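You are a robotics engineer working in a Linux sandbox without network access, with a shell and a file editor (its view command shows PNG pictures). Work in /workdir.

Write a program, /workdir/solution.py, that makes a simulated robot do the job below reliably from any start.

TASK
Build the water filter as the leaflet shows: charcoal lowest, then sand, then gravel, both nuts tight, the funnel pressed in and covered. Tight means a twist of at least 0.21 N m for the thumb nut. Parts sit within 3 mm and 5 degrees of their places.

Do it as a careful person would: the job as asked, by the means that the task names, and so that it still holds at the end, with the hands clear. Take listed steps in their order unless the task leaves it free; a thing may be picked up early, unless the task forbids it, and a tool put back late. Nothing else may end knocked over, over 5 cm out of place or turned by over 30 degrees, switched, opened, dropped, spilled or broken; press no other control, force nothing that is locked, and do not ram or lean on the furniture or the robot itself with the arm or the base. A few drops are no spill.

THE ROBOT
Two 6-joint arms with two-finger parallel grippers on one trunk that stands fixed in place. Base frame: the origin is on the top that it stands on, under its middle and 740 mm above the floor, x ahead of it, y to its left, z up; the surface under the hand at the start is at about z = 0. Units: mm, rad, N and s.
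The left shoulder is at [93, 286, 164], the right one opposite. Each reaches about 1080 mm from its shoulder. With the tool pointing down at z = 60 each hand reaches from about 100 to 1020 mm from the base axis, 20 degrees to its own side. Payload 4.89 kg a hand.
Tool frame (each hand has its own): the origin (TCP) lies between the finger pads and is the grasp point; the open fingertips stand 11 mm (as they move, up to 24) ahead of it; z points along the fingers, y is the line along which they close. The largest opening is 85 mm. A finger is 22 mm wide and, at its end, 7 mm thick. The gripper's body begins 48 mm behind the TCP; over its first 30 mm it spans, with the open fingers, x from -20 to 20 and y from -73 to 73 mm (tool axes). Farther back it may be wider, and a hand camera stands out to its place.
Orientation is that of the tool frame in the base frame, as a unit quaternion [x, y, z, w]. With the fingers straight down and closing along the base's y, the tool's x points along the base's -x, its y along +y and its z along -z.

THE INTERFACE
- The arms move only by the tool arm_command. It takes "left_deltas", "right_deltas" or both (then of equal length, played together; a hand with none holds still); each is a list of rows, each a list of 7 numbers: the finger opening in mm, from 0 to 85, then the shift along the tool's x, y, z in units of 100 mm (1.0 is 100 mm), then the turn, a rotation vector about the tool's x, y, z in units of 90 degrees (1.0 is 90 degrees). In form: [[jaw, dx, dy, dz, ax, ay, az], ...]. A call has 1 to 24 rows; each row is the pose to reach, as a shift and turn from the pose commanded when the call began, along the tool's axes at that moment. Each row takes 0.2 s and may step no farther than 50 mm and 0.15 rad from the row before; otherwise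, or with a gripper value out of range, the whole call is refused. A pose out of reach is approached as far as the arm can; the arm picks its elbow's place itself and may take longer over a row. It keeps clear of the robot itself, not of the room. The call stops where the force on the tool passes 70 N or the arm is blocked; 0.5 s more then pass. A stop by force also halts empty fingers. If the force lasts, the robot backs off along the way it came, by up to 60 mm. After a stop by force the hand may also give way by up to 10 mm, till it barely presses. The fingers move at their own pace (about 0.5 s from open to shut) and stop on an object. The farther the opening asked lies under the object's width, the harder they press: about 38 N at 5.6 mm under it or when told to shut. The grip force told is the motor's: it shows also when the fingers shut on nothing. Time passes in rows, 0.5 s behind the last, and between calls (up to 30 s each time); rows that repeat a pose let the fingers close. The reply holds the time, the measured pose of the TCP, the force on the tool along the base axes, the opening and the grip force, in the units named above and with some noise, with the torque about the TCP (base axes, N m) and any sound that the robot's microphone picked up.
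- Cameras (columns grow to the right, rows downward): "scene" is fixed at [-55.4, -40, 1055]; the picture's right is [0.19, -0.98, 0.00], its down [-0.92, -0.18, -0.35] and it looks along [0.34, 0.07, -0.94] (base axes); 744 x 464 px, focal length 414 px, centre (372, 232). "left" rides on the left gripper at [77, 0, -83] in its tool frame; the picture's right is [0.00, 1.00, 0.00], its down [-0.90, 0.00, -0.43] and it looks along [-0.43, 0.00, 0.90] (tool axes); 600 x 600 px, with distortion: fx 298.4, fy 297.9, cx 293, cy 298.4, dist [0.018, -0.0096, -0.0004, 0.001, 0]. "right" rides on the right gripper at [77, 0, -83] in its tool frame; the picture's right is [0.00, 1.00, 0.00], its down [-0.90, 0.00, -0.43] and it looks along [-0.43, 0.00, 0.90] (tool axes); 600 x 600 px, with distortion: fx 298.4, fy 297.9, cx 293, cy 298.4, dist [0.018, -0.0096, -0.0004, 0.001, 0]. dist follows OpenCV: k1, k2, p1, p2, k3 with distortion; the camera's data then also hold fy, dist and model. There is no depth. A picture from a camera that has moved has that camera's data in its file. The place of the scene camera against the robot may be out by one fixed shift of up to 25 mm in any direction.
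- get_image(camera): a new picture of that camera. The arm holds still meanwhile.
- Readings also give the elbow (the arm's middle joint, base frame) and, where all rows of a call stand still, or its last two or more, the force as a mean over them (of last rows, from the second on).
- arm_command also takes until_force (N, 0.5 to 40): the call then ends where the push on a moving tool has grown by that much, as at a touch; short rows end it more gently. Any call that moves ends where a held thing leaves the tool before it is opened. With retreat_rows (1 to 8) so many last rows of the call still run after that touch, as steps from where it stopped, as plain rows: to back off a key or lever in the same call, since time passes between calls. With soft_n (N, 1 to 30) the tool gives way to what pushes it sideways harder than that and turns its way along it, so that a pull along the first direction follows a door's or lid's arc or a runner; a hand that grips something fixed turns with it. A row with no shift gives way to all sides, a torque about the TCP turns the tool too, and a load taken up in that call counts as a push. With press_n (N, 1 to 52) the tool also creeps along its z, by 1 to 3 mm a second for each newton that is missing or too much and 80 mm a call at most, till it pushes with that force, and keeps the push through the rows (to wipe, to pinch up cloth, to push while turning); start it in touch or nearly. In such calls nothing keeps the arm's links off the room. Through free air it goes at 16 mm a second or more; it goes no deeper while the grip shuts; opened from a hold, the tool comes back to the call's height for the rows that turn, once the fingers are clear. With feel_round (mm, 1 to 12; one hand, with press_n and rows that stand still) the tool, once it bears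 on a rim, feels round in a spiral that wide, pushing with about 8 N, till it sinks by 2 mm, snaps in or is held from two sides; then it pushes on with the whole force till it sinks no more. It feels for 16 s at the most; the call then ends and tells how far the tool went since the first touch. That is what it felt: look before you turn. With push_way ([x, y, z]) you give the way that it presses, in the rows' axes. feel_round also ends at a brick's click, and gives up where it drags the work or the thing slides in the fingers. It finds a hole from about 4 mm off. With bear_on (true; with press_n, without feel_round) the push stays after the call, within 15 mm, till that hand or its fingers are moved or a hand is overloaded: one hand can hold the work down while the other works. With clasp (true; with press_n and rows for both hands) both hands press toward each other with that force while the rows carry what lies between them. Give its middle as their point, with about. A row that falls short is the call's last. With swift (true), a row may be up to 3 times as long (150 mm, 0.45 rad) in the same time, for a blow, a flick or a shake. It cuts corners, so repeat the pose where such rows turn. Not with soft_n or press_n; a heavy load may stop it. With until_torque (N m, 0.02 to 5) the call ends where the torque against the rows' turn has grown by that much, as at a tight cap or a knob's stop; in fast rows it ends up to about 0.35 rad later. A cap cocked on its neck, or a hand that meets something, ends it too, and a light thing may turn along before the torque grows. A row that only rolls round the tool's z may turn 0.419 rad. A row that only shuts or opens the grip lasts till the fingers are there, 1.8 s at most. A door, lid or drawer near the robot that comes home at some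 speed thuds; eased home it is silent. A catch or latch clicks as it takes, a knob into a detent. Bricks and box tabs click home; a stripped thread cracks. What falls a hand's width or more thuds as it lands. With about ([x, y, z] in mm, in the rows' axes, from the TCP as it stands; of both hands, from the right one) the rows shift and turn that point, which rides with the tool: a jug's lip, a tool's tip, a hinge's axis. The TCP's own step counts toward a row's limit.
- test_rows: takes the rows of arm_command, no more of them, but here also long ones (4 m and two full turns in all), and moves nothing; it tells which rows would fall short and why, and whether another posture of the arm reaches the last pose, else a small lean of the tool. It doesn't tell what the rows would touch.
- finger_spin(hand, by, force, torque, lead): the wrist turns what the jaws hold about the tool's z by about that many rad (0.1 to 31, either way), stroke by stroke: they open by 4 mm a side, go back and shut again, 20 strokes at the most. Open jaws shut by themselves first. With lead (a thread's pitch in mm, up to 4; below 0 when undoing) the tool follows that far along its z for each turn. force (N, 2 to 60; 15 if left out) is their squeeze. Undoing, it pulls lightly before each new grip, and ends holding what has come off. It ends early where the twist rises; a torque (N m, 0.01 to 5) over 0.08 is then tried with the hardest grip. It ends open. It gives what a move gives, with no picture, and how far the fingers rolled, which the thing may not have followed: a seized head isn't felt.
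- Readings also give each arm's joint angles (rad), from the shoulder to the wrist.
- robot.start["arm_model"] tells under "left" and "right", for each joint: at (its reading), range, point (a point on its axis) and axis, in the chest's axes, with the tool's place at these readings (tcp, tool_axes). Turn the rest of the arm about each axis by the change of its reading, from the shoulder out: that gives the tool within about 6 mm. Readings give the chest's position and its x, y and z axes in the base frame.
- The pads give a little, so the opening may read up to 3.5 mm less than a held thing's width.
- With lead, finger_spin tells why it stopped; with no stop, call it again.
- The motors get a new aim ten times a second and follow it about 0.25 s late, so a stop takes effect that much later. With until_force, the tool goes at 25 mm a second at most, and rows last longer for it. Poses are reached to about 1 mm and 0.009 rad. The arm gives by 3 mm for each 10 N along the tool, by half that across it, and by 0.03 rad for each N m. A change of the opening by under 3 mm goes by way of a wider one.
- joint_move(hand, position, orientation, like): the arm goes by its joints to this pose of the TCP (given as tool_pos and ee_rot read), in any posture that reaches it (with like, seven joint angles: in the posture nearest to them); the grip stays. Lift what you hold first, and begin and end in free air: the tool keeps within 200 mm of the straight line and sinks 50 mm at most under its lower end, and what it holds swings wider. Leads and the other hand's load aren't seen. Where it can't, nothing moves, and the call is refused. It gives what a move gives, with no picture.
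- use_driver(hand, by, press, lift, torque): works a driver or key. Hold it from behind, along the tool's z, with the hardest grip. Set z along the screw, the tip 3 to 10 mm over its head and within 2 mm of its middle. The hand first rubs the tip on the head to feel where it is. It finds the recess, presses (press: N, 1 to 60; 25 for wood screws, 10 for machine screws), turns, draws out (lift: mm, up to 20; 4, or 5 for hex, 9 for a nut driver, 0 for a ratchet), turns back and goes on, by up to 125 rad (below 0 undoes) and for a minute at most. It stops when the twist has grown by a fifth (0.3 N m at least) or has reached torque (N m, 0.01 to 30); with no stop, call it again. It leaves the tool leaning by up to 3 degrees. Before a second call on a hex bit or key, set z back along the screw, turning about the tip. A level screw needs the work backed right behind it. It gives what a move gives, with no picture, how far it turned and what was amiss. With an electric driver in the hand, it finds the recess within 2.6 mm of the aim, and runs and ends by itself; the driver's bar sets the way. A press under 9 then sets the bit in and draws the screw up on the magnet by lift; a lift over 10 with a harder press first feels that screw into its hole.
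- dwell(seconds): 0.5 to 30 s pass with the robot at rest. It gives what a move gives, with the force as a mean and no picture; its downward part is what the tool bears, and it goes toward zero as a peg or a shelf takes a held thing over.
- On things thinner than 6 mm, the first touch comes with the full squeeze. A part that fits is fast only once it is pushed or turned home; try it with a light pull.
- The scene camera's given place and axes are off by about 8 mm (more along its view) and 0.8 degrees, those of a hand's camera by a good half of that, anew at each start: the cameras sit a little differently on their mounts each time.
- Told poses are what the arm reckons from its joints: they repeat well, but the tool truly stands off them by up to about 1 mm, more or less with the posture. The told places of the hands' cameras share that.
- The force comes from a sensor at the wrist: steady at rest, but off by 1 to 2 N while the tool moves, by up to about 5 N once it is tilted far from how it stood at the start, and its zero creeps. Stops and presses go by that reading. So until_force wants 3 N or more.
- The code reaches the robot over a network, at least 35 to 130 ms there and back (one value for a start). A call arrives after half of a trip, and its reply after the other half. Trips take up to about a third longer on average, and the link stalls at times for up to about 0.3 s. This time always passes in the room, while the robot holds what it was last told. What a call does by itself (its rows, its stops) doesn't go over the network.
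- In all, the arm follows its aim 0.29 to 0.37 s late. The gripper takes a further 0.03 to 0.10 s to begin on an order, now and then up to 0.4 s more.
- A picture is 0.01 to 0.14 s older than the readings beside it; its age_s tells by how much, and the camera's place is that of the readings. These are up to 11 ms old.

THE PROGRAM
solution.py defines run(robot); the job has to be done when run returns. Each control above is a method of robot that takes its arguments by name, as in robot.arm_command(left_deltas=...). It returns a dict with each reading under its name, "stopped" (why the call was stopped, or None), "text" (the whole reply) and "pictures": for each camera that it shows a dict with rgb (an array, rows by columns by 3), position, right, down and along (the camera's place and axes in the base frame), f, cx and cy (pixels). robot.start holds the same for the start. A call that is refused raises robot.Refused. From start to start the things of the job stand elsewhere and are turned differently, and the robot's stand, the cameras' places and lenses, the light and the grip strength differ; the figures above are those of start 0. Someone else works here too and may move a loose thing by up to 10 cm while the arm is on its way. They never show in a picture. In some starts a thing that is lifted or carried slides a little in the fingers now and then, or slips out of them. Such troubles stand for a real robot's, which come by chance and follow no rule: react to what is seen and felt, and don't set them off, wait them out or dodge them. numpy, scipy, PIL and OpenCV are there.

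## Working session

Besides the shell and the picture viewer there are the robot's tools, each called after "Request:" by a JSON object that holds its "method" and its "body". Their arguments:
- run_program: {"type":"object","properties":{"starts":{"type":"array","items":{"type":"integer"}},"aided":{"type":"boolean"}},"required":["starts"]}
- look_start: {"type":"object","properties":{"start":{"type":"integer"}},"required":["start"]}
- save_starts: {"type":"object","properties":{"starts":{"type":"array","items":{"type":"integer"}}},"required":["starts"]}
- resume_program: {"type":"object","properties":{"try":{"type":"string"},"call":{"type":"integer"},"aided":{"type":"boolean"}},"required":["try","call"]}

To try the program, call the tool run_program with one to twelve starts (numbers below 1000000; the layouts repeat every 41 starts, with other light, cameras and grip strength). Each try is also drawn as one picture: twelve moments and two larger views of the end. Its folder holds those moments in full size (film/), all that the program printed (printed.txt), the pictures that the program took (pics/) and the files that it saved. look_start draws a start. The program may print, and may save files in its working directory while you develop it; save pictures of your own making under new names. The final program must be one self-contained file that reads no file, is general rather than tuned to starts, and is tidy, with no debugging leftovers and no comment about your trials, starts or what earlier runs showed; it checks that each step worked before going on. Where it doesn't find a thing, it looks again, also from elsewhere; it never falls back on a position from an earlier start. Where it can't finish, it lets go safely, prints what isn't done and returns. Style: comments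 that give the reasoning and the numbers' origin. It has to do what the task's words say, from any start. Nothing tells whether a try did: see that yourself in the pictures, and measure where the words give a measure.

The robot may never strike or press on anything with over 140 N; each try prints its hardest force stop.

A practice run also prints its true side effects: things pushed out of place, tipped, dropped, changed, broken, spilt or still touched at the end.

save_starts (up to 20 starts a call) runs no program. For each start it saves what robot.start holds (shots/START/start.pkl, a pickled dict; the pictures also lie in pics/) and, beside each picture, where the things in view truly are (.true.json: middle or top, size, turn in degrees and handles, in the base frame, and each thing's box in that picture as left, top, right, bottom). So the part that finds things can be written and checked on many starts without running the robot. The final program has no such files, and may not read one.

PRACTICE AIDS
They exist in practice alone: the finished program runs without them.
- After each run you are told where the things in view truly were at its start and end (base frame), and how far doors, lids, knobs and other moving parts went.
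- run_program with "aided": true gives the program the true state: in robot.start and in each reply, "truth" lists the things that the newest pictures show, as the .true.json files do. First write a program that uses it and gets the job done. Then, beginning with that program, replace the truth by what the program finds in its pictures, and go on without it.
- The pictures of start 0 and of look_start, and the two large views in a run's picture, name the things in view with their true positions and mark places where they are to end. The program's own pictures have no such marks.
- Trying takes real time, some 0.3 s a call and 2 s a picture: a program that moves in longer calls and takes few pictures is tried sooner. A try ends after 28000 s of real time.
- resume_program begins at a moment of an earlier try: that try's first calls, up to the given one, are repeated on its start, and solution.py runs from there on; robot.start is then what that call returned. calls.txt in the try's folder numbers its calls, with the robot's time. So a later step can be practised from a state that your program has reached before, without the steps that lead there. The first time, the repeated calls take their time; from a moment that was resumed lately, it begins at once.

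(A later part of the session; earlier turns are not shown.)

```bash
cd /workdir; wc -l src/*.py; cat src/10_geom.py src/20_shapes.py
```

```text
   91 src/10_geom.py
  219 src/20_shapes.py
  411 src/30_vision.py
  101 src/40_robot.py
  131 src/45_hand.py
  255 src/50_room.py
  507 src/60_job.py
 1715 total
import copy
import itertools
import math
from dataclasses import dataclass
from functools import cached_property, lru_cache

import cv2
import numpy as np
from scipy import ndimage
from scipy.optimize import least_squares
from scipy.spatial.transform import Rotation

# ---------------------------------------------------------------------------------------------
# Poses are 4 x 4 matrices; lengths are in mm and angles in rad.
# ---------------------------------------------------------------------------------------------

UP = np.array([0.0, 0.0, 1.0])
DEG = math.pi / 180


def pose(position=(0, 0, 0), rotation=None):
    T = np.eye(4)
    T[:3, 3] = position
    if rotation is not None:
        T[:3, :3] = rotation
    return T


def shift(x, y, z):
    return pose((x, y, z))


def turn(x, y, z):
    """The pose that turns by the rotation vector (x, y, z)."""
    return pose(rotation=cv2.Rodrigues(np.array([x, y, z], float))[0])


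def inverse(T):
    return pose(-T[:3, :3].T @ T[:3, 3], T[:3, :3].T)


def apply(T, points):
    return np.asarray(points) @ T[:3, :3].T + T[:3, 3]


def rotvec(T):
    return Rotation.from_matrix(T[:3, :3]).as_rotvec()


def twist(v):
    """The pose for a shift v[:3] and a rotation vector v[3:]."""
    return shift(*v[:3]) @ turn(*v[3:])


def twists(vectors):
    poses = np.tile(np.eye(4), (len(vectors), 1, 1))
    poses[:, :3, 3], poses[:, :3, :3] = vectors[:, :3], Rotation.from_rotvec(vectors[:, 3:]).as_matrix()
    return poses


def norm(v):
    return np.linalg.norm(v, axis=-1)


def unit(v):
    return v / np.maximum(norm(v), 1e-9)[..., None]


def angle_between(a, b):
    return math.acos(np.clip(unit(np.asarray(a)) @ unit(np.asarray(b)), -1, 1))


def heading(T):
    return math.atan2(T[1, 0], T[0, 0])


def wrap(angle, period=2 * math.pi):
    return (angle + period / 2) % period - period / 2


def swing(a, b):
    """The smallest turn that takes direction a to direction b."""
    axis = np.cross(a, b)
    return turn(*unit(axis) * angle_between(a, b))


def downward(x, y, z, yaw=0.0, lean=0.0):
    """A tool that points down; its camera looks toward yaw, and lean tips the fingers that way."""
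    return shift(x, y, z) @ turn(0, 0, yaw) @ turn(0, math.pi - lean, 0)


# ---------------------------------------------------------------------------------------------
# Solids. Each gives a signed distance (for hiding and collisions), points on its skin, and the
# edges that a camera sees as rows of (point, tangent, normal of one face, normal of the other).
# ---------------------------------------------------------------------------------------------

def spaced(a, b, step):
    n = max(1, round(float(norm(np.subtract(b, a))) / step))
    return np.linspace(a, b, 2 * n + 1)[1::2]


def circle(radius, z, normals=((0, 1), (0, 1)), at=(0, 0)):
    """A circular edge; the faces' normals are given as (radial, axial)."""
    a = np.linspace(0, 2 * math.pi, max(14, round(radius * 1.6)), endpoint=False)
    out = np.stack([np.cos(a), np.sin(a), 0 * a], 1)
    faces = [out * radial + UP * axial for radial, axial in normals]
    return np.stack([out * radius + (*at, z), np.cross(UP, out), *faces], 1)


class Box:
    def __init__(self, low, high, frame=np.eye(4), step=5.0):
        self.half = (np.array(high, float) - low) / 2
        self.frame = frame @ pose(self.half + low)
        self.back = inverse(self.frame)
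        self.step = step

    def distance(self, points):
        q = np.abs(apply(self.back, points)) - self.half
        return norm(np.maximum(q, 0)) + np.minimum(q.max(-1), 0)

    def skin(self):
        axes = [np.linspace(-h, h, math.ceil(2 * h / self.step) + 1) for h in self.half]
        grid = np.stack(np.meshgrid(*axes), -1).reshape(-1, 3)
        return apply(self.frame, grid[(np.abs(grid) > self.half - 1e-6).any(1)])

    def edges(self, faces=(1, -1)):
        """The rims of the top (1) and bottom (-1) faces."""
        rows = []
        for up, (i, j), side in itertools.product(faces, ((0, 1), (1, 0)), (1, -1)):
            along, out = np.eye(3)[i], np.eye(3)[j] * side
            middle = (out + UP * up) * self.half
            for p in spaced(middle - along * self.half, middle + along * self.half, self.step):
                rows.append([p, along, out, UP * up])
        rows = np.array(rows) @ self.frame[:3, :3].T
        rows[:, 0] += self.frame[:3, 3]
        return rows


class Lathe:
    """A turned solid. The profile runs (radius, z) outward along the foot and back over the top."""
    GRAIN = 0.25

    def __init__(self, profile, at=(0, 0)):
        self.profile = np.array(profile, float)
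        self.at = np.array([*at, 0.0])
        run = unit(np.roll(self.profile, -1, 0) - self.profile)
        self.normals = np.stack([run[:, 1], -run[:, 0]], 1)
        self.low = np.array([0, self.profile[:, 1].min() - 3])
        self.high = self.profile.max(0) + 3
        solid = np.zeros(((self.high - self.low) / self.GRAIN + 2).astype(int)[::-1], np.uint8)
        cv2.fillPoly(solid, [np.round((self.profile - self.low) / self.GRAIN).astype(np.int32)], 1)
        outside, inside = (ndimage.distance_transform_edt(m) for m in (1 - solid, solid))
        self.table = self.GRAIN * (outside - np.maximum(inside - 1, 0))

    def distance(self, points):
        p = points - self.at
        q = np.stack([np.hypot(p[..., 0], p[..., 1]), p[..., 2]], -1)
        near = np.clip(q, self.low, self.high)
        cell = np.round((near - self.low) / self.GRAIN).astype(int)
        return self.table[cell[..., 1], cell[..., 0]] + norm(q - near)

    def skin(self):
        rings = [p for a, b in zip(self.profile, np.roll(self.profile, -1, 0))
                 for p in (a, *spaced(a, b, 6.0)) if p[0] > 2]
        return np.concatenate([circle(r, z)[:, 0] for r, z in rings]) + self.at

    def edges(self, *corners):
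        """The circles at these corners of the profile."""
        return np.concatenate([circle(*self.profile[i], self.normals[[i - 1, i]], self.at[:2])
                               for i in corners])

    def flanks(self, *sides, step=4.0):
        """Rows of (x, y, radius, z, radial normal, axial normal) along these sides of the profile."""
        return np.array([[*self.at[:2], *p, *self.normals[i]] for i in sides
                         for p in spaced(self.profile[i], self.profile[i + 1], step)])


class Shape:
    """Solids with the edges and round flanks by which a camera knows them. period is the turn
    about z after which it looks the same, 0 for a round thing."""

    def __init__(self, solids, edges=(), flanks=(), period=2 * math.pi):
        self.solids, self.period = solids, period
        self.edges = np.concatenate([np.zeros((0, 4, 3)), *edges]).astype(np.float32)
        self.flanks = np.concatenate([np.zeros((0, 6)), *flanks]).astype(np.float32)
        self.skin = np.concatenate([s.skin() for s in solids])
        self.middle = (self.skin.min(0) + self.skin.max(0)) / 2
        self.reach = float(norm(self.skin - self.middle).max())
        # Twelve points well inside the outline of the first solid, at which its hue is read.
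        body = solids[0].skin()
        body = body[np.random.default_rng(1).choice(len(body), 6, replace=False)] - body.mean(0)
        self.core = (solids[0].skin().mean(0) + 0.75 * np.vstack([body, -body])).astype(np.float32)

    def distance(self, points):
        return np.min([s.distance(points) for s in self.solids], 0)

    def outline(self, eyes, stride=1):
        """Points, tangents and whether they face the eye, each (eyes, points), in the shape's frame."""
        eyes = eyes.astype(np.float32)
        p, t, first, second = self.edges[::stride].transpose(1, 0, 2)
        facing = np.maximum(eyes @ first.T - (p * first).sum(1), eyes @ second.T - (p * second).sum(1))
        points = [np.broadcast_to(p, (len(eyes), *p.shape))]
        tangents = [np.broadcast_to(t, points[0].shape)]
        seen = [facing > 0]
        if len(self.flanks):
            x, y, r, z, radial, axial = self.flanks[::stride].T
            dx, dy = eyes[:, :1] - x, eyes[:, 1:2] - y
            away = np.hypot(dx, dy) + 1e-6
            # On a flank's outline the line of sight grazes the surface.
            cos = (r - axial / radial * (eyes[:, 2:] - z)) / away
            sin = np.sqrt(np.maximum(1 - cos * cos, 0))
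            for s in (sin, -sin):
                ux, uy = (dx * cos - dy * s) / away, (dy * cos + dx * s) / away
                points.append(np.stack([x + r * ux, y + r * uy, z + 0 * ux], -1))
                tangents.append(np.stack([-axial * ux, -axial * uy, radial + 0 * ux], -1))
                seen.append(np.abs(cos) < 0.9)
        return tuple(np.concatenate(v, 1) for v in (points, tangents, seen))

    def hides(self, points, eye):
        """Which of the points lie behind this shape; all in the shape's frame."""
        way = unit(eye - points)
        middle = ((self.middle - points) * way).sum(1)
        near = (norm(points + way * middle[:, None] - self.middle) < self.reach) & (middle > -self.reach)
        hidden = np.zeros(len(points), bool)
        if near.any():
            steps = np.arange(-self.reach, self.reach, 2.5) + middle[near, None]
            steps = np.clip(steps, 1.5, norm(eye - points[near])[:, None] - 30)
            probes = points[near, None] + way[near, None] * steps[..., None]
            hidden[near] = (self.distance(probes) < -0.3).any(1)
        return hidden


def turned(profile, corners, sides, *marks, step=4.0):
    body = Lathe(profile)
    return Shape([body], [body.edges(*corners), *marks], [body.flanks(*sides, step=step)], period=0)


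# The parts' measures, taken from close pictures and the jaws' readings. A part's frame has its
# origin in the middle of its foot and z along its axis; a plate's x runs along its length.
ROD_X, ROD_TOP = 56.0, 223.0
CUP = turned([(0, 0), (27, 0), (27, 52), (24.5, 52), (24.5, 3), (0, 3)], (1, 2, 3), (1,))
CARTRIDGE = turned([(0, 8), (12.5, 8), (12.5, 0), (26, 0), (26, 36), (12, 36), (12, 42), (0, 43)],
                   (2, 3, 4, 6), (3,), circle(6.8, 43.3))
# A sleeve's flanks mirror the table, so they count for less than its ends.
SLEEVE = turned([(4.6, 0), (10, 0), (10, 108.5), (4.6, 108.5)], (0, 1, 2, 3), (1,), step=12.0)
# When it lies (y up) it shows as the ceiling's glint, 8 mm wide and halfway from axis to top.
GLINT, KEEL = (Lathe([(0, 0), (r, 0), (r, 108.5), (0, 108.5)], (0, y)) for r, y in ((3.8, 5.3), (3, -7)))
LYING_SLEEVE = Shape([GLINT, KEEL], [GLINT.edges(1, 2)[::2]], [GLINT.flanks(1)], period=0)
NUT = turned([(4.1, 0), (8, 0), (8, 5), (15, 5), (15, 15), (4.1, 15)], (0, 1, 3, 4, 5), (3,))
FUNNEL = turned([(7.5, 0), (12, 0), (12, 9), (15.5, 9), (15.5, 12), (29, 32), (29, 52), (25.7, 52),
                 (25.7, 33), (7.5, 12)], (1, 3, 5, 6, 7), (1, 4, 5))
LID = turned([(0, 0), (25, 0), (25, 8), (29.5, 8), (29.5, 12), (8, 12), (8, 27), (0, 27)],
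             (1, 3, 4, 6), (5,))


def plate(bottom, top, bosses, edges):
    slab = Box((-72, -27, bottom), (72, 27, top))
    holes = [circle(4.6, z, ((0, up), (0, up)), (x, 0))
             for x in (-ROD_X, ROD_X) for z, up in ((top, 1), (bottom, -1))]
    return Shape([slab, *bosses], [slab.edges(), *holes, *edges], period=math.pi)


NIPPLE = Lathe([(0, 0), (10, 0), (10, 9), (11.5, 17), (11.5, 22.5), (0, 24)])
COLLAR = Lathe([(12.8, 0), (16, 0), (16, 18.3), (12.8, 18.3)])
SPOUT_PLATE = plate(9, 17, [NIPPLE],
                    [NIPPLE.edges(1, 4), circle(6.8, 24.3), circle(6, 0, ((0, -1), (0, -1)))])
TOP_PLATE = plate(0, 8, [COLLAR], [COLLAR.edges(0, 2, 3)])

SOLE = Box((-80, -50, 0), (80, 50, 12))
RING = Lathe([(28.2, 12), (31.8, 12), (31.8, 18), (28.2, 18)])
RODS = [Lathe([(0, 12), (9, 12), (9, 80), (3.9, 80), (3.9, 220), (3, ROD_TOP), (0, ROD_TOP)], (x, 0))
        for x in (-ROD_X, ROD_X)]
STAND = Shape([SOLE, RING, *RODS],
              [SOLE.edges(), RING.edges(2, 3), *(r.edges(2, 5) for r in RODS)],
              [r.flanks(1, 3) for r in RODS], period=math.pi)


def tip_reach(opening):
    """How far the fingertips stand ahead of the TCP: they swing on 57.5 mm links, from 11 to 24."""
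    return 11 - 43.6 + math.sqrt(57.5 ** 2 - (opening / 2 - 5) ** 2)


def bar(a, b, thickness, width):
    """A link of the gripper between two (y, z) points."""
    length = math.dist(a, b)
    frame = shift(0, *a) @ turn(math.atan2(b[1] - a[1], b[0] - a[0]), 0, 0)
    return Box((-width / 2, 0, -thickness / 2), (width / 2, length, thickness / 2), frame, 12.0)


WRIST = Lathe([(0, -190), (39, -190), (39, -95), (0, -95)])
HOUSING = [WRIST, Box((-20, -40, -100), (20, 40, -48), step=12.0),
           Box((-57, -16, -120), (-33, 16, -77), step=12.0),
           Box((63, -14, -114), (93, 14, -77), step=12.0),
           Box((0, -10, -6), (34, 10, 6), shift(36, 0, -120) @ turn(0, -25 * DEG, 0), 12.0)]


@lru_cache(None)
def gripper(opening):
    """The hand in its tool frame, from the robot's description and pictures by the other hand."""
    y, z = opening / 2, tip_reach(opening)
    knee = (57 + 10 * (opening / 85) ** 2, -67 - 14 * opening / 85)
    solids = list(HOUSING)
    for s in (1, -1):
        solids += [bar((s * (y + 4.5), z - 12), (s * (y + 4.5), z), 9, 22),
                   bar((s * (y + 7.5), z - 42), (s * (y + 7.5), z - 12), 15, 22),
                   bar((s * (y + 9), z - 39), (s * 13, -74), 12, 39),
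                   bar((s * (y + 24), z - 40), (s * knee[0], knee[1]), 13, 29)]
    return Shape(solids)
```

```bash
cd /workdir; cat src/30_vision.py
```

```text
# ---------------------------------------------------------------------------------------------
# Vision: a shape's edges are projected into the hand cameras' pictures and laid on their edges.
# ---------------------------------------------------------------------------------------------

# Tints are log(red / green) and log(blue / green), which shadows leave alone. These are the
# parts' tints less that of the wooden table, so that a camera's colour cast drops out.
WOOD, GREY, RED, BLUE, YELLOW, WHITE = range(6)
TINTS = np.array([(0, 0), (-0.16, 0.23), (0.9, 0.15), (-0.45, 0.7), (0.03, -0.4)], np.float32)


def tint(rgb):
    level = np.log(rgb + 8)
    return level[..., ::2] - level[..., 1:2]


def camera_pose(picture):
    axes = np.stack([picture['right'], picture['down'], picture['along']], 1)
    return pose(picture['position'], Rotation.from_matrix(axes).as_matrix())


class Lens:
    """A hand camera. 'told' is its given place on the tool, 'mount' the calibrated one."""

    def __init__(self, picture, tool):
        self.told = inverse(tool) @ camera_pose(picture)
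        self.focal = np.array([picture['f'], picture.get('fy', picture['f'])], np.float32)
        self.centre = np.array([picture['cx'], picture['cy']], np.float32)
        self.size = picture['rgb'].shape[1::-1]
        K = np.array([[self.focal[0], 0, self.centre[0]], [0, self.focal[1], self.centre[1]], [0, 0, 1]])
        dist = np.array(picture.get('dist', np.zeros(5)), float)
        self.maps = cv2.initUndistortRectifyMap(K, dist, None, K, self.size, cv2.CV_32FC1)
        self.mount, self.woods = self.told, []

    def pixels(self, points):
        """Pixels of points in the camera's frame."""
        return points[..., :2] / np.maximum(points[..., 2:], 1) * self.focal + self.centre

    def beside(self, things, camera):
        """The pixels that none of the things covers, for the camera at this pose."""
        clear = np.zeros(self.size[::-1], np.uint8)
        clear[2:-2, 2:-2] = 1
        for thing in things:
            for solid in thing.shape.solids:
                points = apply(inverse(camera) @ thing.pose, solid.skin())
                points = points[points[:, 2] > 20]
                if len(points) > 2:
                    cv2.fillConvexPoly(clear, cv2.convexHull(self.pixels(points).astype(np.int32)), 0)
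        return cv2.erode(clear, np.ones((7, 7), np.uint8)) > 0


class View:
    """One picture, freed of distortion, with the tool's pose when it was taken."""

    def __init__(self, lens, picture, opening):
        self.lens, self.opening = lens, round(opening)
        self.tool = camera_pose(picture) @ inverse(lens.told)
        raw = np.asarray(picture['rgb'], np.float32)
        rgb = cv2.remap(raw, *lens.maps, cv2.INTER_CUBIC, borderMode=cv2.BORDER_REPLICATE)
        self.rgb = cv2.GaussianBlur(np.clip(rgb, 0, 255), (0, 0), 0.6)
        tints = tint(self.rgb[::6, ::6]).reshape(-1, 2)
        warm = tints[np.abs(tints[:, 0] - tints[:, 1] - 0.6) < 0.3]
        if len(warm) > 0.15 * len(tints):
            lens.woods.append(np.median(warm, 0))

    @cached_property
    def hues(self):
        """For each hue, the pixels that have it. An overexposed pixel may be of any part's hue.
        White has twice the wood's blue, the parts holder 1.4 times."""
        tints = tint(cv2.GaussianBlur(self.rgb, (0, 0), 1.0)) - np.median(self.lens.woods, 0)
        nearest = np.argmin([np.square(tints - t).sum(2) for t in TINTS], 0)
        red, _, blue = self.rgb.transpose(2, 0, 1)
        white = blue > min(1.65 * np.median(np.append(blue[nearest == WOOD], 120)), 235)
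        return np.array([nearest == WOOD, *((nearest == hue) | (red > 248) for hue in range(GREY, WHITE)), white])

    def since(self, earlier, known):
        """This view with hues only where it differs from an earlier one from the same place, and
        with the known things masked. The arm comes back to a place to within 2 pixels."""
        now, before = (np.log(view.rgb + 20) for view in (self, earlier))
        now = now - np.median(now - before)
        near = np.ones((5, 5), np.uint8)
        changed = (np.maximum(now - cv2.dilate(before, near), cv2.erode(before, near) - now) > 0.06).any(2)
        news = copy.copy(self)
        news.hues = self.hues & (cv2.dilate(changed.astype(np.uint8), near) > 0)
        news.clear = self.clear & self.lens.beside(known, self.camera)
        return news

    @cached_property
    def sharp(self):
        """Edge directions as doubled angles: length 1 at a clear edge, 0 where there is none."""
        level = np.log(cv2.GaussianBlur(self.rgb, (0, 0), 0.6) + 20)
        gradient = (cv2.Sobel(level, -1, 1, 0) + 1j * cv2.Sobel(level, -1, 0, 1)) / 8
        square = (gradient ** 2).mean(2)
        parts = (square.real, square.imag, (np.abs(gradient) ** 2).mean(2))
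        real, imag, power = (cv2.GaussianBlur(p, (0, 0), 0.7) for p in parts)
        # Wood grain and shadows change by under 3 % a pixel; a part's edge changes by more.
        return ((real + 1j * imag) / (power + 0.03 ** 2)).astype(np.complex64)

    @cached_property
    def soft(self):
        """The same, spread over some pixels for a coarse search."""
        field = 1.5 * ndimage.gaussian_filter(self.sharp, 2.5)
        return field / np.maximum(np.abs(field), 1)

    @cached_property
    def clear(self):
        """The pixels that the hand itself does not cover."""
        return self.lens.beside([Thing(gripper(self.opening), self.tool)], self.camera)

    @property
    def camera(self):
        return self.tool @ self.lens.mount

    def pixels(self, points):
        return self.lens.pixels(apply(inverse(self.camera), points))

    def cells(self, pixels):
        column, row = (np.clip(pixels[..., i] + 0.5, 0, self.lens.size[i] - 1).astype(np.intp)
                       for i in (0, 1))
        return row, column

    def shows(self, points):
        return self.clear[self.cells(self.pixels(points))]

    def colours(self, points):
        return self.rgb[self.cells(self.pixels(points))]


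class Thing:
    """A shape at a pose. 'score' is the share of its visible edges that the pictures bore out."""

    def __init__(self, shape, where, score=0.0):
        self.shape, self.pose, self.score = shape, where, score

    @property
    def middle(self):
        return apply(self.pose, self.shape.middle)

    @property
    def tilt(self):
        return angle_between(self.pose[:3, 2], UP)

    @cached_property
    def skin(self):
        return apply(self.pose, self.shape.skin)

    def distance(self, points):
        return self.shape.distance(apply(inverse(self.pose), points))


def rough_scores(shape, poses, views, hue=None, soft=False):
    """How well the shape's edges, and its hue if given, agree with the views at each of many poses."""
    stride = max(1, (len(shape.edges) + 2 * len(shape.flanks)) // 50)
    total, count = np.zeros((2, len(poses)))
    for view, first in itertools.product(views, range(0, len(poses), 4000)):
        placed = (inverse(view.camera) @ poses[first:first + 4000]).astype(np.float32)
        rotations, origins = placed[:, :3, :3].transpose(0, 2, 1), placed[:, None, :3, 3]
        share = shown = np.ones(len(placed), bool)
        if hue is not None:
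            cells = view.cells(view.lens.pixels(shape.core @ rotations + origins))
            clear = view.clear[cells]
            shown = clear.mean(1) > 0.6
            share = (view.hues[hue][cells] & clear).sum(1) / np.maximum(clear.sum(1), 1)
        count[first:first + 4000] += shown
        worth = np.flatnonzero(shown & (share > 0.3))
        rotations, origins = rotations[worth], origins[worth]
        points, tangents, facing = shape.outline(-(rotations @ origins.transpose(0, 2, 1))[..., 0], stride)
        points, tangents = points @ rotations + origins, tangents @ rotations
        run = tangents[..., :2] * points[..., 2:] - points[..., :2] * tangents[..., 2:]
        run = run[..., 0] + 1j * run[..., 1]
        cells = view.cells(view.lens.pixels(points))
        agree = -((view.soft if soft else view.sharp)[cells] * run.conj() / (run + 1e-6)).real
        counted = facing & view.clear[cells]
        agree = (agree * counted).sum(1) / np.maximum(counted.sum(1), 0.7 * facing.sum(1) + 1)
        total[first + worth] += agree * np.minimum(share[worth] + 0.3, 1)
    # The extra half view keeps a place that few views show from winning by luck.
    return total / (count + 0.5)


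def visible_edges(thing, view, others):
    """The thing's edge points and tangents, in its own frame, that nothing hides in this view."""
    eye = view.camera[:3, 3]
    points, tangents, seen = (v[0] for v in thing.shape.outline(apply(inverse(thing.pose), eye)[None]))
    world = apply(thing.pose, points)
    pixels = view.pixels(world)
    seen = seen & ((pixels > 5) & (pixels < np.subtract(view.lens.size, 6))).all(1)
    for cover in (thing, Thing(gripper(view.opening), view.tool), *others):
        back = inverse(cover.pose)
        seen[seen] = ~cover.shape.hides(apply(back, world[seen]), apply(back, eye))
    return points[seen], tangents[seen]


def match_edges(where, points, tangents, view, span):
    """For each edge point: the direction across the edge in the picture, how many pixels that way
    the picture's edge lies, and how clear it is."""
    to_camera = inverse(view.camera) @ where
    p, t = apply(to_camera, points), tangents @ to_camera[:3, :3].T
    along = unit(t[:, :2] * p[:, 2:] - p[:, :2] * t[:, 2:])
    across = along[:, ::-1] * (1, -1)
    steps = np.arange(-span - 1, span + 1.01, 0.5)
    line = view.lens.pixels(p)[:, None] + across[:, None] * steps[:, None]
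    strips = [cv2.remap(view.rgb, (line + along[:, None] * side).astype(np.float32), None,
                        cv2.INTER_LINEAR, borderMode=cv2.BORDER_REPLICATE) for side in (-1, 0, 1)]
    profile = sum(strips) / 3
    slope = norm(profile[:, 2:] - profile[:, :-2]) / math.sqrt(3)
    sideways = norm(strips[2] - strips[0])[:, 2:-2] / (2 * math.sqrt(3))
    before, here, after = slope[:, :-2], slope[:, 1:-1], slope[:, 2:]
    contrast = np.maximum(here - sideways, 0) / (profile[:, 2:-2].mean(2) + 30)
    clearness = contrast ** 2 / (contrast ** 2 + 0.035 ** 2) * ((here >= before) & (here > after))
    best = (clearness * np.exp(-(steps[2:-2] / span) ** 2)).argmax(1)
    pick = np.arange(len(p)), best
    bend = np.minimum(before[pick] + after[pick] - 2 * here[pick], -1e-3)
    offset = steps[2:-2][best] + np.clip(0.25 * (before[pick] - after[pick]) / bend, -0.25, 0.25)
    return across, offset, clearness[pick]


def edge_motion(where, points, across, view):
    """How many pixels each point moves across its edge with a twist of the thing."""
    to_camera = inverse(view.camera) @ where
    p = apply(to_camera, points)
    pull = across * view.lens.focal / p[:, 2:]
    pull = np.column_stack([pull, -(pull * p[:, :2]).sum(1) / p[:, 2]]) @ to_camera[:3, :3]
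    return np.hstack([pull, np.cross(points, pull)])


def fit(thing, views, slack, others=(), spans=(3, 2, 1.5), riders=(), frame=None):
    """The thing moved onto the pictures' edges. slack is how far it may plausibly be off, as a
    twist of the frame (the base's axes at its middle, if none is given); spans are the widths of
    the search, in pixels, round by round. others may hide it; riders lend it their edges."""
    where = frame = pose(thing.middle) if frame is None else frame
    stiffness = 1 / (np.square(slack) + 1e-10)
    edges = []
    for view in views:
        points, tangents = [], []
        for member in (thing, *riders):
            p, t = visible_edges(member, view, [o for o in (thing, *riders, *others) if o is not member])
            ride = inverse(frame) @ member.pose
            points.append(apply(ride, p))
            tangents.append(t @ ride[:3, :3].T)
        if sum(map(len, points)) >= 15:
            edges.append((view, np.concatenate(points), np.concatenate(tangents)))
    agreement = []
    for span in np.repeat(spans, 3):
        drift = inverse(frame) @ where
        H, g = np.diag(stiffness), -stiffness * np.append(drift[:3, 3], rotvec(drift))
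        agreement = []
        for view, points, tangents in edges:
            across, offset, clearness = match_edges(where, points, tangents, view, span)
            J = edge_motion(where, points, across, view)
            # Neighbouring points err alike, so a view counts for 30 measurements at most.
            weight = 2 * clearness / (1 + (offset / (0.4 * span)) ** 2) * min(30 / len(points), 1)
            H, g = H + J.T @ (J * weight[:, None]), g + J.T @ (weight * offset)
            # A few edge points agree by chance, so a scrap of the thing counts for less.
            agreement.append(np.sum(clearness * np.exp(-(offset / 1.2) ** 2)) / (len(points) + 8))
        where = where @ twist(np.linalg.solve(H, g))
    # An arm or an unknown thing may hide it in some views, so the worst third does not count.
    best = sorted(agreement)[len(agreement) // 3:]
    return Thing(thing.shape, where @ inverse(frame) @ thing.pose, float(np.mean(best)) if best else 0.0)


def locate(shape, guesses, views, slack, others=(), hue=None, frame=None):
    """The thing as the views show it near these guessed poses: rounds of ever smaller random
    twists bring it within the few pixels from which a fit takes hold."""
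    poses, dice = np.array(guesses), np.random.default_rng(0)
    pivot = pose(apply(poses[0], shape.middle)) if frame is None else frame
    count = max(400, 2400 // max(len(views), 1))
    for scale in (1.0, 0.8, 0.6, 0.45, 0.3, 0.2):
        steps = pivot @ twists(dice.normal(size=(count, 6)) * slack * scale) @ inverse(pivot)
        poses = np.concatenate([poses, steps @ poses[dice.integers(len(poses), size=count)]])
        poses = poses[np.argsort(-rough_scores(shape, poses, views, hue, soft=scale > 0.7))[:12]]
    return fit(Thing(shape, poses[0]), views, np.multiply(slack, 0.5), others, frame=frame)


def showing(views, thing):
    return [view for view in views if view.shows(apply(thing.pose, thing.shape.core)).mean() > 0.5]


def leeway(thing):
    """How far a coarse guess at a resting thing may be off. Plates often lean on the parts holder;
    a round thing on its end stands straight, and pictures would show a small tilt only faintly."""
    if thing.shape is STAND:
        return 4, 4, 0, 0, 0, 0.04
    if thing.shape.period:
        return 4, 4, 4, 0.15, 0.15, 0.05
    return (4, 4, 2, 0, 0, 0) if math.sin(thing.tilt) < 0.01 else (4, 4, 2, 0.06, 0.06, 0.12)


def settled(shape, hue, guesses, views, others=()):
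    """A resting thing as many views show it. One within 2.5 mm of the table stands on it."""
    guess = Thing(shape, guesses[0])
    views = showing(views, guess)
    thing = locate(shape, guesses, views, leeway(guess), others, hue)
    lowest = thing.skin[:, 2].min()
    if lowest < 2.5:
        thing = fit(Thing(shape, shift(0, 0, -lowest) @ thing.pose), views, (2, 2, 0, 0, 0, 0), others, (2, 1.5))
    thing.score *= min(hue_share(thing, hue, views) + 0.4, 1)
    return thing


def grounded(shape, attitude):
    """The shift that sets the shape on the table in this attitude, its middle over the origin."""
    x, y, _ = apply(attitude, shape.middle)
    return shift(-x, -y, -apply(attitude, shape.skin)[:, 2].min())


def resting(shape, tilt=0):
    """Poses in which the shape rests at this tilt, in degrees. The headings lie so close that its
    ends move 9 mm from one to the next."""
    tipped = grounded(shape, turn(tilt * DEG, 0, 0)) @ turn(tilt * DEG, 0, 0)
    period = shape.period if tilt % 180 == 0 else 2 * math.pi
    count = max(1, math.ceil(period * shape.reach / 9))
    return np.array([turn(0, 0, period * k / count) @ tipped for k in range(count)])


def search(shape, hue, attitudes, places, views, others=(), tries=6):
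    """Likely poses of the shape, best first, from trying each attitude at each place."""
    middles = places + UP * np.mean(attitudes[:, 2, :3] @ shape.core.mean(0) + attitudes[:, 2, 3])
    shown, matched = np.zeros((2, len(places)))
    for view in views:
        near_hue = cv2.dilate(view.hues[hue].astype(np.uint8), np.ones((25, 25), np.uint8))
        shown += view.shows(middles)
        matched += view.shows(middles) * near_hue[view.cells(view.pixels(middles))]
    places = places[matched > 0.55 * shown]
    poses = np.tile(attitudes.astype(np.float32), (len(places), 1, 1, 1))
    poses[..., :3, 3] += places[:, None]
    poses = poses.reshape(-1, 4, 4)
    scores = rough_scores(shape, poses, views, hue, soft=True)
    poses = poses[np.argsort(-scores)[:min(8000, np.sum(scores > 0.05))]].astype(float)
    for other in others:
        cores = shape.core @ poses[:, :3, :3].transpose(0, 2, 1) + poses[:, None, :3, 3]
        poses = poses[other.distance(cores).min(1) > 0]
    found = []
    for _ in range(tries):
        if not len(poses):
            break
        middles = poses[:, :3, :3] @ shape.middle + poses[:, :3, 3]
        alike = (norm(middles - middles[0]) < 0.3 * shape.reach + 8) & (poses[:, :3, 2] @ poses[0, :3, 2] > 0.85)
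        if shape.period:
            alike &= np.abs(poses[:, :3, 0] @ poses[0, :3, 0]) > 0.95
        found.append(settled(shape, hue, poses[alike][:12], views, others))
        poses = poses[~alike]
    return distinct(found, others)


def distinct(things, others=()):
    """The things, best first, without those that a better one or one of the others rules out.
    Where two fit about as well, the upright one is the likelier."""
    kept = []
    for thing in sorted(things, key=lambda t: -t.score - 0.06 * (t.tilt < 45 * DEG)):
        if not any(overlap(thing, other) for other in (*kept, *others)):
            kept.append(thing)
    return kept


def hue_share(thing, hue, views):
    core = apply(thing.pose, thing.shape.core)
    tinted = [view.hues[hue][view.cells(view.pixels(core))][view.shows(core)] for view in views]
    return sum(map(np.sum, tinted)) / max(sum(map(len, tinted)), 1)


def overlap(a, b):
    """Whether two things would have to pass through each other."""
    if norm(a.middle - b.middle) > a.shape.reach + b.shape.reach:
        return False
    return norm(a.middle - b.middle) < 14 or min(np.mean(a.distance(b.skin) > -2),
                                                 np.mean(b.distance(a.skin) > -2)) < 0.97


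def grid(low, high, step, levels=(0.0,)):
    """Places that cover a rectangle, on the table or at these levels."""
    lines = [np.arange(a, b + step / 2, step) for a, b in zip(low, high)]
    return np.stack(np.meshgrid(*lines, levels, indexing='ij'), -1).reshape(-1, 3)


def calibrate(things, views):
    """Moves each camera's mount, and the things along the table, till all views agree.
    things are (thing, hue) and stand on the table."""
    lenses = list({view.lens: None for view in views})
    sightings = []
    for (k, (thing, hue)), view in itertools.product(enumerate(things), views):
        if not view.shows(apply(thing.pose, thing.shape.core)).all():
            continue
        # The given mounts are off by some 5 mm and half a degree: up to 14 mm on the table.
        poses = np.array([pose(p) @ thing.pose for p in grid((-14, -14), (14, 14), 2)])
        guess = poses[rough_scores(thing.shape, poses, [view], hue).argmax()]
        slack = (3, 3, 3, 0.01, 0.01, 0.04) if thing.shape is STAND else (3, 3, 1, 0, 0, 0)
        seen = fit(Thing(thing.shape, guess), [view], slack)
        if seen.score > 0.33:
            points, tangents = visible_edges(seen, view, ())
            across, offset, clearness = match_edges(seen.pose, points, tangents, view, 1.5)
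            aim = (view.pixels(apply(seen.pose, points)) * across).sum(1) + offset
            sightings.append((k, view, points, across, aim, np.sqrt(clearness)))

    def unpack(x):
        """The unknowns are scaled so that 5 is a usual error for each."""
        moves, slides = x[:6 * len(lenses)].reshape(-1, 6), x[6 * len(lenses):].reshape(-1, 3)
        for lens, move in zip(lenses, moves):
            lens.mount = lens.told @ twist(move * (1, 1, 1, 0.002, 0.002, 0.002))
        return [t.pose @ twist((dx, dy, 0, 0, 0, a / 100)) for (t, _), (dx, dy, a) in zip(things, slides)]

    def errors(x):
        poses = unpack(x)
        return np.concatenate([x / 5] + [
            weight * ((view.pixels(apply(poses[k], points)) * across).sum(1) - aim)
            for k, view, points, across, aim, weight in sightings])

    x = np.zeros(6 * len(lenses) + 3 * len(things))
    for loss in ('soft_l1', 'cauchy'):
        x = least_squares(errors, x, loss=loss, f_scale=0.5, max_nfev=20).x
    return [(Thing(thing.shape, where), hue) for (thing, hue), where in zip(things, unpack(x))]
```

```bash
cd /workdir; cat src/40_robot.py src/45_hand.py
```

```text
# ---------------------------------------------------------------------------------------------
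# The arms' geometry. Link lengths are those of robot.start["arm_model"]; the links' girths were
# taken from pictures. Joint angles are the six that move, in the order of the readings.
# ---------------------------------------------------------------------------------------------

UPPER_ARM, FOREARM, WRIST_LINK, HAND_LENGTH, SIDE_STEP = 425.0, 392.0, 100.0, 242.0, 134.0
MAST = np.array([[0, 0, 0, 0, 0, 50, 48.0], [-15, 0, 100, -166, 0, 800, 28.0]])


def capsule_distance(points, capsules):
    """From each point to the nearest of the capsules, given as rows of (end, end, radius)."""
    start, run = capsules[:, :3], capsules[:, 3:6] - capsules[:, :3]
    offset = points[:, None] - start
    along = np.clip((offset * run).sum(-1) / (run * run).sum(-1), 0, 1)
    return (norm(offset - along[..., None] * run) - capsules[:, 6]).min(1)


def beads(capsules):
    """Points along the capsules, 25 mm apart at most, and the radius at each."""
    counts = (norm(capsules[:, 3:6] - capsules[:, :3]) // 25 + 2).astype(int)
    points = [np.linspace(c[:3], c[3:6], n) for c, n in zip(capsules, counts)]
    return np.concatenate(points), np.repeat(capsules[:, 6], counts)


class Linkage:
    """One arm. side is 1 for the left and -1 for the right: they mirror each other."""

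    def __init__(self, model, chest, side):
        self.side = side
        self.base = np.add(chest, model['point'][0])
        self.limits = np.delete(model['range'], 2, 0)

    def _plane(self, swivel):
        """The level direction in which the arm reaches, and the one to which its hand is set off."""
        cos, sin = math.cos(swivel), math.sin(swivel)
        return np.array([cos, -self.side * sin, 0]), np.array([-sin, -self.side * cos, 0])

    def joints(self, tool):
        """The joint angles for a tool pose, or None where the arm can't take it with room to spare."""
        fingers = tool[:3, 2]
        wrist = tool[:3, 3] - HAND_LENGTH * fingers - self.base
        away = math.hypot(*wrist[:2])
        if away < SIDE_STEP + 20:
            return None
        swivel = -self.side * math.atan2(wrist[1], wrist[0]) - math.asin(SIDE_STEP / away)
        ahead, inward = self._plane(swivel)
        link = unit(np.cross(inward, fingers)) * self.side
        out, up = (wrist - WRIST_LINK * link) @ np.array([ahead, UP]).T
        bend = (out ** 2 + up ** 2 - UPPER_ARM ** 2 - FOREARM ** 2) / (2 * UPPER_ARM * FOREARM)
        if abs(bend) > 0.96:
            return None
        elbow = math.acos(bend)
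        shoulder = math.atan2(out, up) - math.atan2(FOREARM * math.sin(elbow), UPPER_ARM + FOREARM * bend)
        nod = shoulder + elbow + math.pi / 2 - math.atan2(link @ ahead, link[2])
        wag = math.acos(np.clip(fingers @ inward, -1, 1))
        roll = self.side * math.atan2(np.cross(link, tool[:3, 0]) @ fingers, -link @ tool[:3, 0])
        angles = np.array([swivel, shoulder, elbow, nod, wag, roll])
        room = np.minimum(angles - self.limits[:, 0], self.limits[:, 1] - angles)
        # With the fingers along the shoulder's axis two joints line up, and the wrist would whirl.
        return angles if room.min() > 0.08 and math.sin(wag) > 0.35 else None

    def raised(self, tool, level):
        """The tool lifted to a level, and drawn toward the arm's base if it can't reach so high."""
        lifted = shift(0, 0, max(level - tool[2, 3], 0)) @ tool
        inward = unit((self.base - tool[:3, 3]) * (1, 1, 0))
        poses = (pose(inward * pull) @ lifted for pull in range(0, 300, 20))
        return next((p for p in poses if self.joints(p) is not None), lifted)

    def _chain(self, angles):
        swivel, shoulder, elbow, nod, wag, _ = angles
        ahead, inward = self._plane(swivel)
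        upper, fore, link = (ahead * math.sin(a) + UP * math.cos(a) for a in
                             (shoulder, shoulder + elbow, shoulder + elbow + math.pi / 2 - nod))
        fingers = np.cross(link, inward) * self.side * math.sin(wag) + inward * math.cos(wag)
        return inward, upper, fore, link, fingers

    def tool(self, angles):
        inward, upper, fore, link, fingers = self._chain(angles)
        place = (self.base + UPPER_ARM * upper + FOREARM * fore + SIDE_STEP * inward
                 + WRIST_LINK * link + HAND_LENGTH * fingers)
        axes = np.stack([-link, np.cross(fingers, -link), fingers], 1)
        return pose(place, axes) @ turn(0, 0, -self.side * angles[5])

    def capsules(self, angles):
        """Rows 0 to 3 are the base and upper arm, 4 and 5 the forearm, 6 and 7 the wrist."""
        inward, upper, fore, link, fingers = self._chain(angles)
        base, elbow = self.base, self.base + UPPER_ARM * upper
        end = elbow + FOREARM * fore
        knuckle = end + SIDE_STEP * inward
        wrist = knuckle + WRIST_LINK * link
        return np.array([np.r_[a, b, r] for a, b, r in (
            (base - 160 * UP, base + 20 * UP, 62),
            (base + 38 * inward, base + 158 * inward, 60),
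            (base + 138 * inward, elbow + 138 * inward, 50),
            (elbow + 27 * inward, elbow + 147 * inward, 55),
            (elbow + 7 * inward, end + 7 * inward, 40),
            (end - 13 * inward, knuckle, 40),
            (knuckle - 10 * link, wrist + 10 * link, 40),
            (wrist - 20 * fingers, wrist + 100 * fingers, 40))])


# ---------------------------------------------------------------------------------------------
# One hand: its moves, its grip and its camera.
# ---------------------------------------------------------------------------------------------

BACK_OFF = 45.0


class Setback(Exception):
    """A step went amiss in a way that a fresh look and another try may mend."""


def line(start, end, step=45.0):
    """Poses along the straight way, a row apart: a row may be 50 mm and 0.15 rad long."""
    move = inverse(start) @ end
    move = np.append(move[:3, 3], rotvec(move))
    count = max(1, math.ceil(norm(move[:3]) / step), math.ceil(norm(move[3:]) / 0.14))
    return list(start @ twists(np.linspace(0 * move, move, count + 1)[1:]))


class Hand:
    """'aim' is the commanded pose, from which rows count; 'load' is what the jaws hold, as a
    thing in the tool's frame."""

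    def __init__(self, robot, name, side):
        self.robot, self.name, self.side = robot, name, side
        self.reply = robot.start
        model = robot.start['arm_model'][name]
        self.linkage = Linkage(model, robot.start['chest position'], side)
        axes = Rotation.from_matrix(np.transpose(model['tool_axes']))
        self.aim = pose(self.read('tool_pos'), axes.as_matrix())
        self.lens = Lens(robot.start['pictures'][name], self.aim)
        self.jaw, self.load, self.held_width = 85.0, None, 0.0

    def read(self, what):
        return np.float64(self.reply[f'{self.name}_{what}'])

    @property
    def opening(self):
        return round(self.held_width if self.load else self.jaw)

    def resync(self):
        """Takes the aim from the readings. The arm sags by a few mrad, which would add up if it
        were taken over each time, so the aim keeps its orientation unless that is plainly off."""
        measured = pose(self.read('tool_pos'), Rotation.from_quat(self.read('ee_rot')).as_matrix())
        if norm(rotvec(inverse(self.aim) @ measured)) < 0.015:
            measured[:3, :3] = self.aim[:3, :3]
        self.aim = measured

    def check_load(self):
        if self.load and ('left the tool' in self.reply['text'] or self.read('width') < self.held_width - 8):
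            self.load = None
            raise Setback('it left the fingers')

    def send(self, poses, **options):
        """One call. Returns whether it was stopped, which only a call that feels its way may be."""
        steps = inverse(self.aim) @ np.array(poses)
        rows = [[self.jaw, *(s[:3, 3] / 100).tolist(), *(rotvec(s) / (math.pi / 2)).tolist()] for s in steps]
        self.reply = self.robot.arm_command(**{f'{self.name}_deltas': rows}, **options)
        self.aim = poses[-1]
        stopped = self.reply['stopped'] or 'out of reach' in self.reply['text'] and 'out of reach'
        if stopped:
            self.resync()
        self.check_load()
        if stopped and not options:
            raise Setback(stopped)
        return bool(stopped)

    def play(self, poses, **options):
        """Runs through poses that lie a row apart. Returns whether a touch ended it."""
        while poses:
            # A row's turn counts from the call's start, so a call keeps short of half a turn.
            turns = [norm(rotvec(inverse(self.aim) @ p)) for p in poses[:24]]
            count = next((k for k, angle in enumerate(turns) if angle > 2.4), len(turns))
            if self.send(poses[:count], **options):
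                return True
            poses = poses[count:]
        return False

    def move(self, *goals, step=45.0):
        corners = (self.aim, *goals)
        self.play([p for a, b in zip(corners, goals) for p in line(a, b, step)])

    def probe(self, goal, step=5.0, force=4):
        """Moves till the goal or a touch, and tells which. The arm stops 0.25 s late and gives
        3 mm for 10 N, so rows of 5 mm meet a thing with some 20 N more, and rows of 1.5 mm with 6."""
        return self.play(line(self.aim, goal, step), until_force=force)

    def over(self, height):
        return shift(0, 0, height) @ self.aim

    def press(self, force, **options):
        """Pushes down, then eases off by as much as the arm gave (0.35 mm a newton). Returns
        whether the push ended by itself."""
        down = -self.aim[2, :3]
        ended = self.send([self.aim] * 8, press_n=force, push_way=down.tolist(), **options)
        self.move(self.over(0.35 * max(self.read('wrist_force')[2] - 1, 0)))
        self.settle()
        return ended

    def screw(self, torque, pitch):
        """Turns what is between the jaws for up to a minute. Returns whether it came tight."""
        self.load = None
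        self.reply = self.robot.finger_spin(hand=self.name, by=31, force=15, torque=torque, lead=pitch)
        self.jaw = float(self.read('width'))
        self.resync()
        return 'rose to the torque' in self.reply['text']

    def shut(self):
        """Grips as firmly as the gripper can, and returns the width of what it holds."""
        self.jaw = 0.0
        self.send([self.aim])
        self.held_width = float(self.read('width'))
        return self.held_width

    def let_go(self, opening):
        """Opens, and draws the fingers back by a little more than the pads' length."""
        self.jaw, self.load = float(opening), None
        self.send([self.aim])
        self.move(self.aim @ shift(0, 0, -BACK_OFF), step=12)

    def settle(self):
        self.reply = self.robot.dwell(seconds=0.6)
        self.resync()
        self.check_load()

    def look(self):
        self.settle()
        picture = self.robot.get_image(camera=self.name)['pictures'][self.name]
        return View(self.lens, picture, self.read('width'))
```

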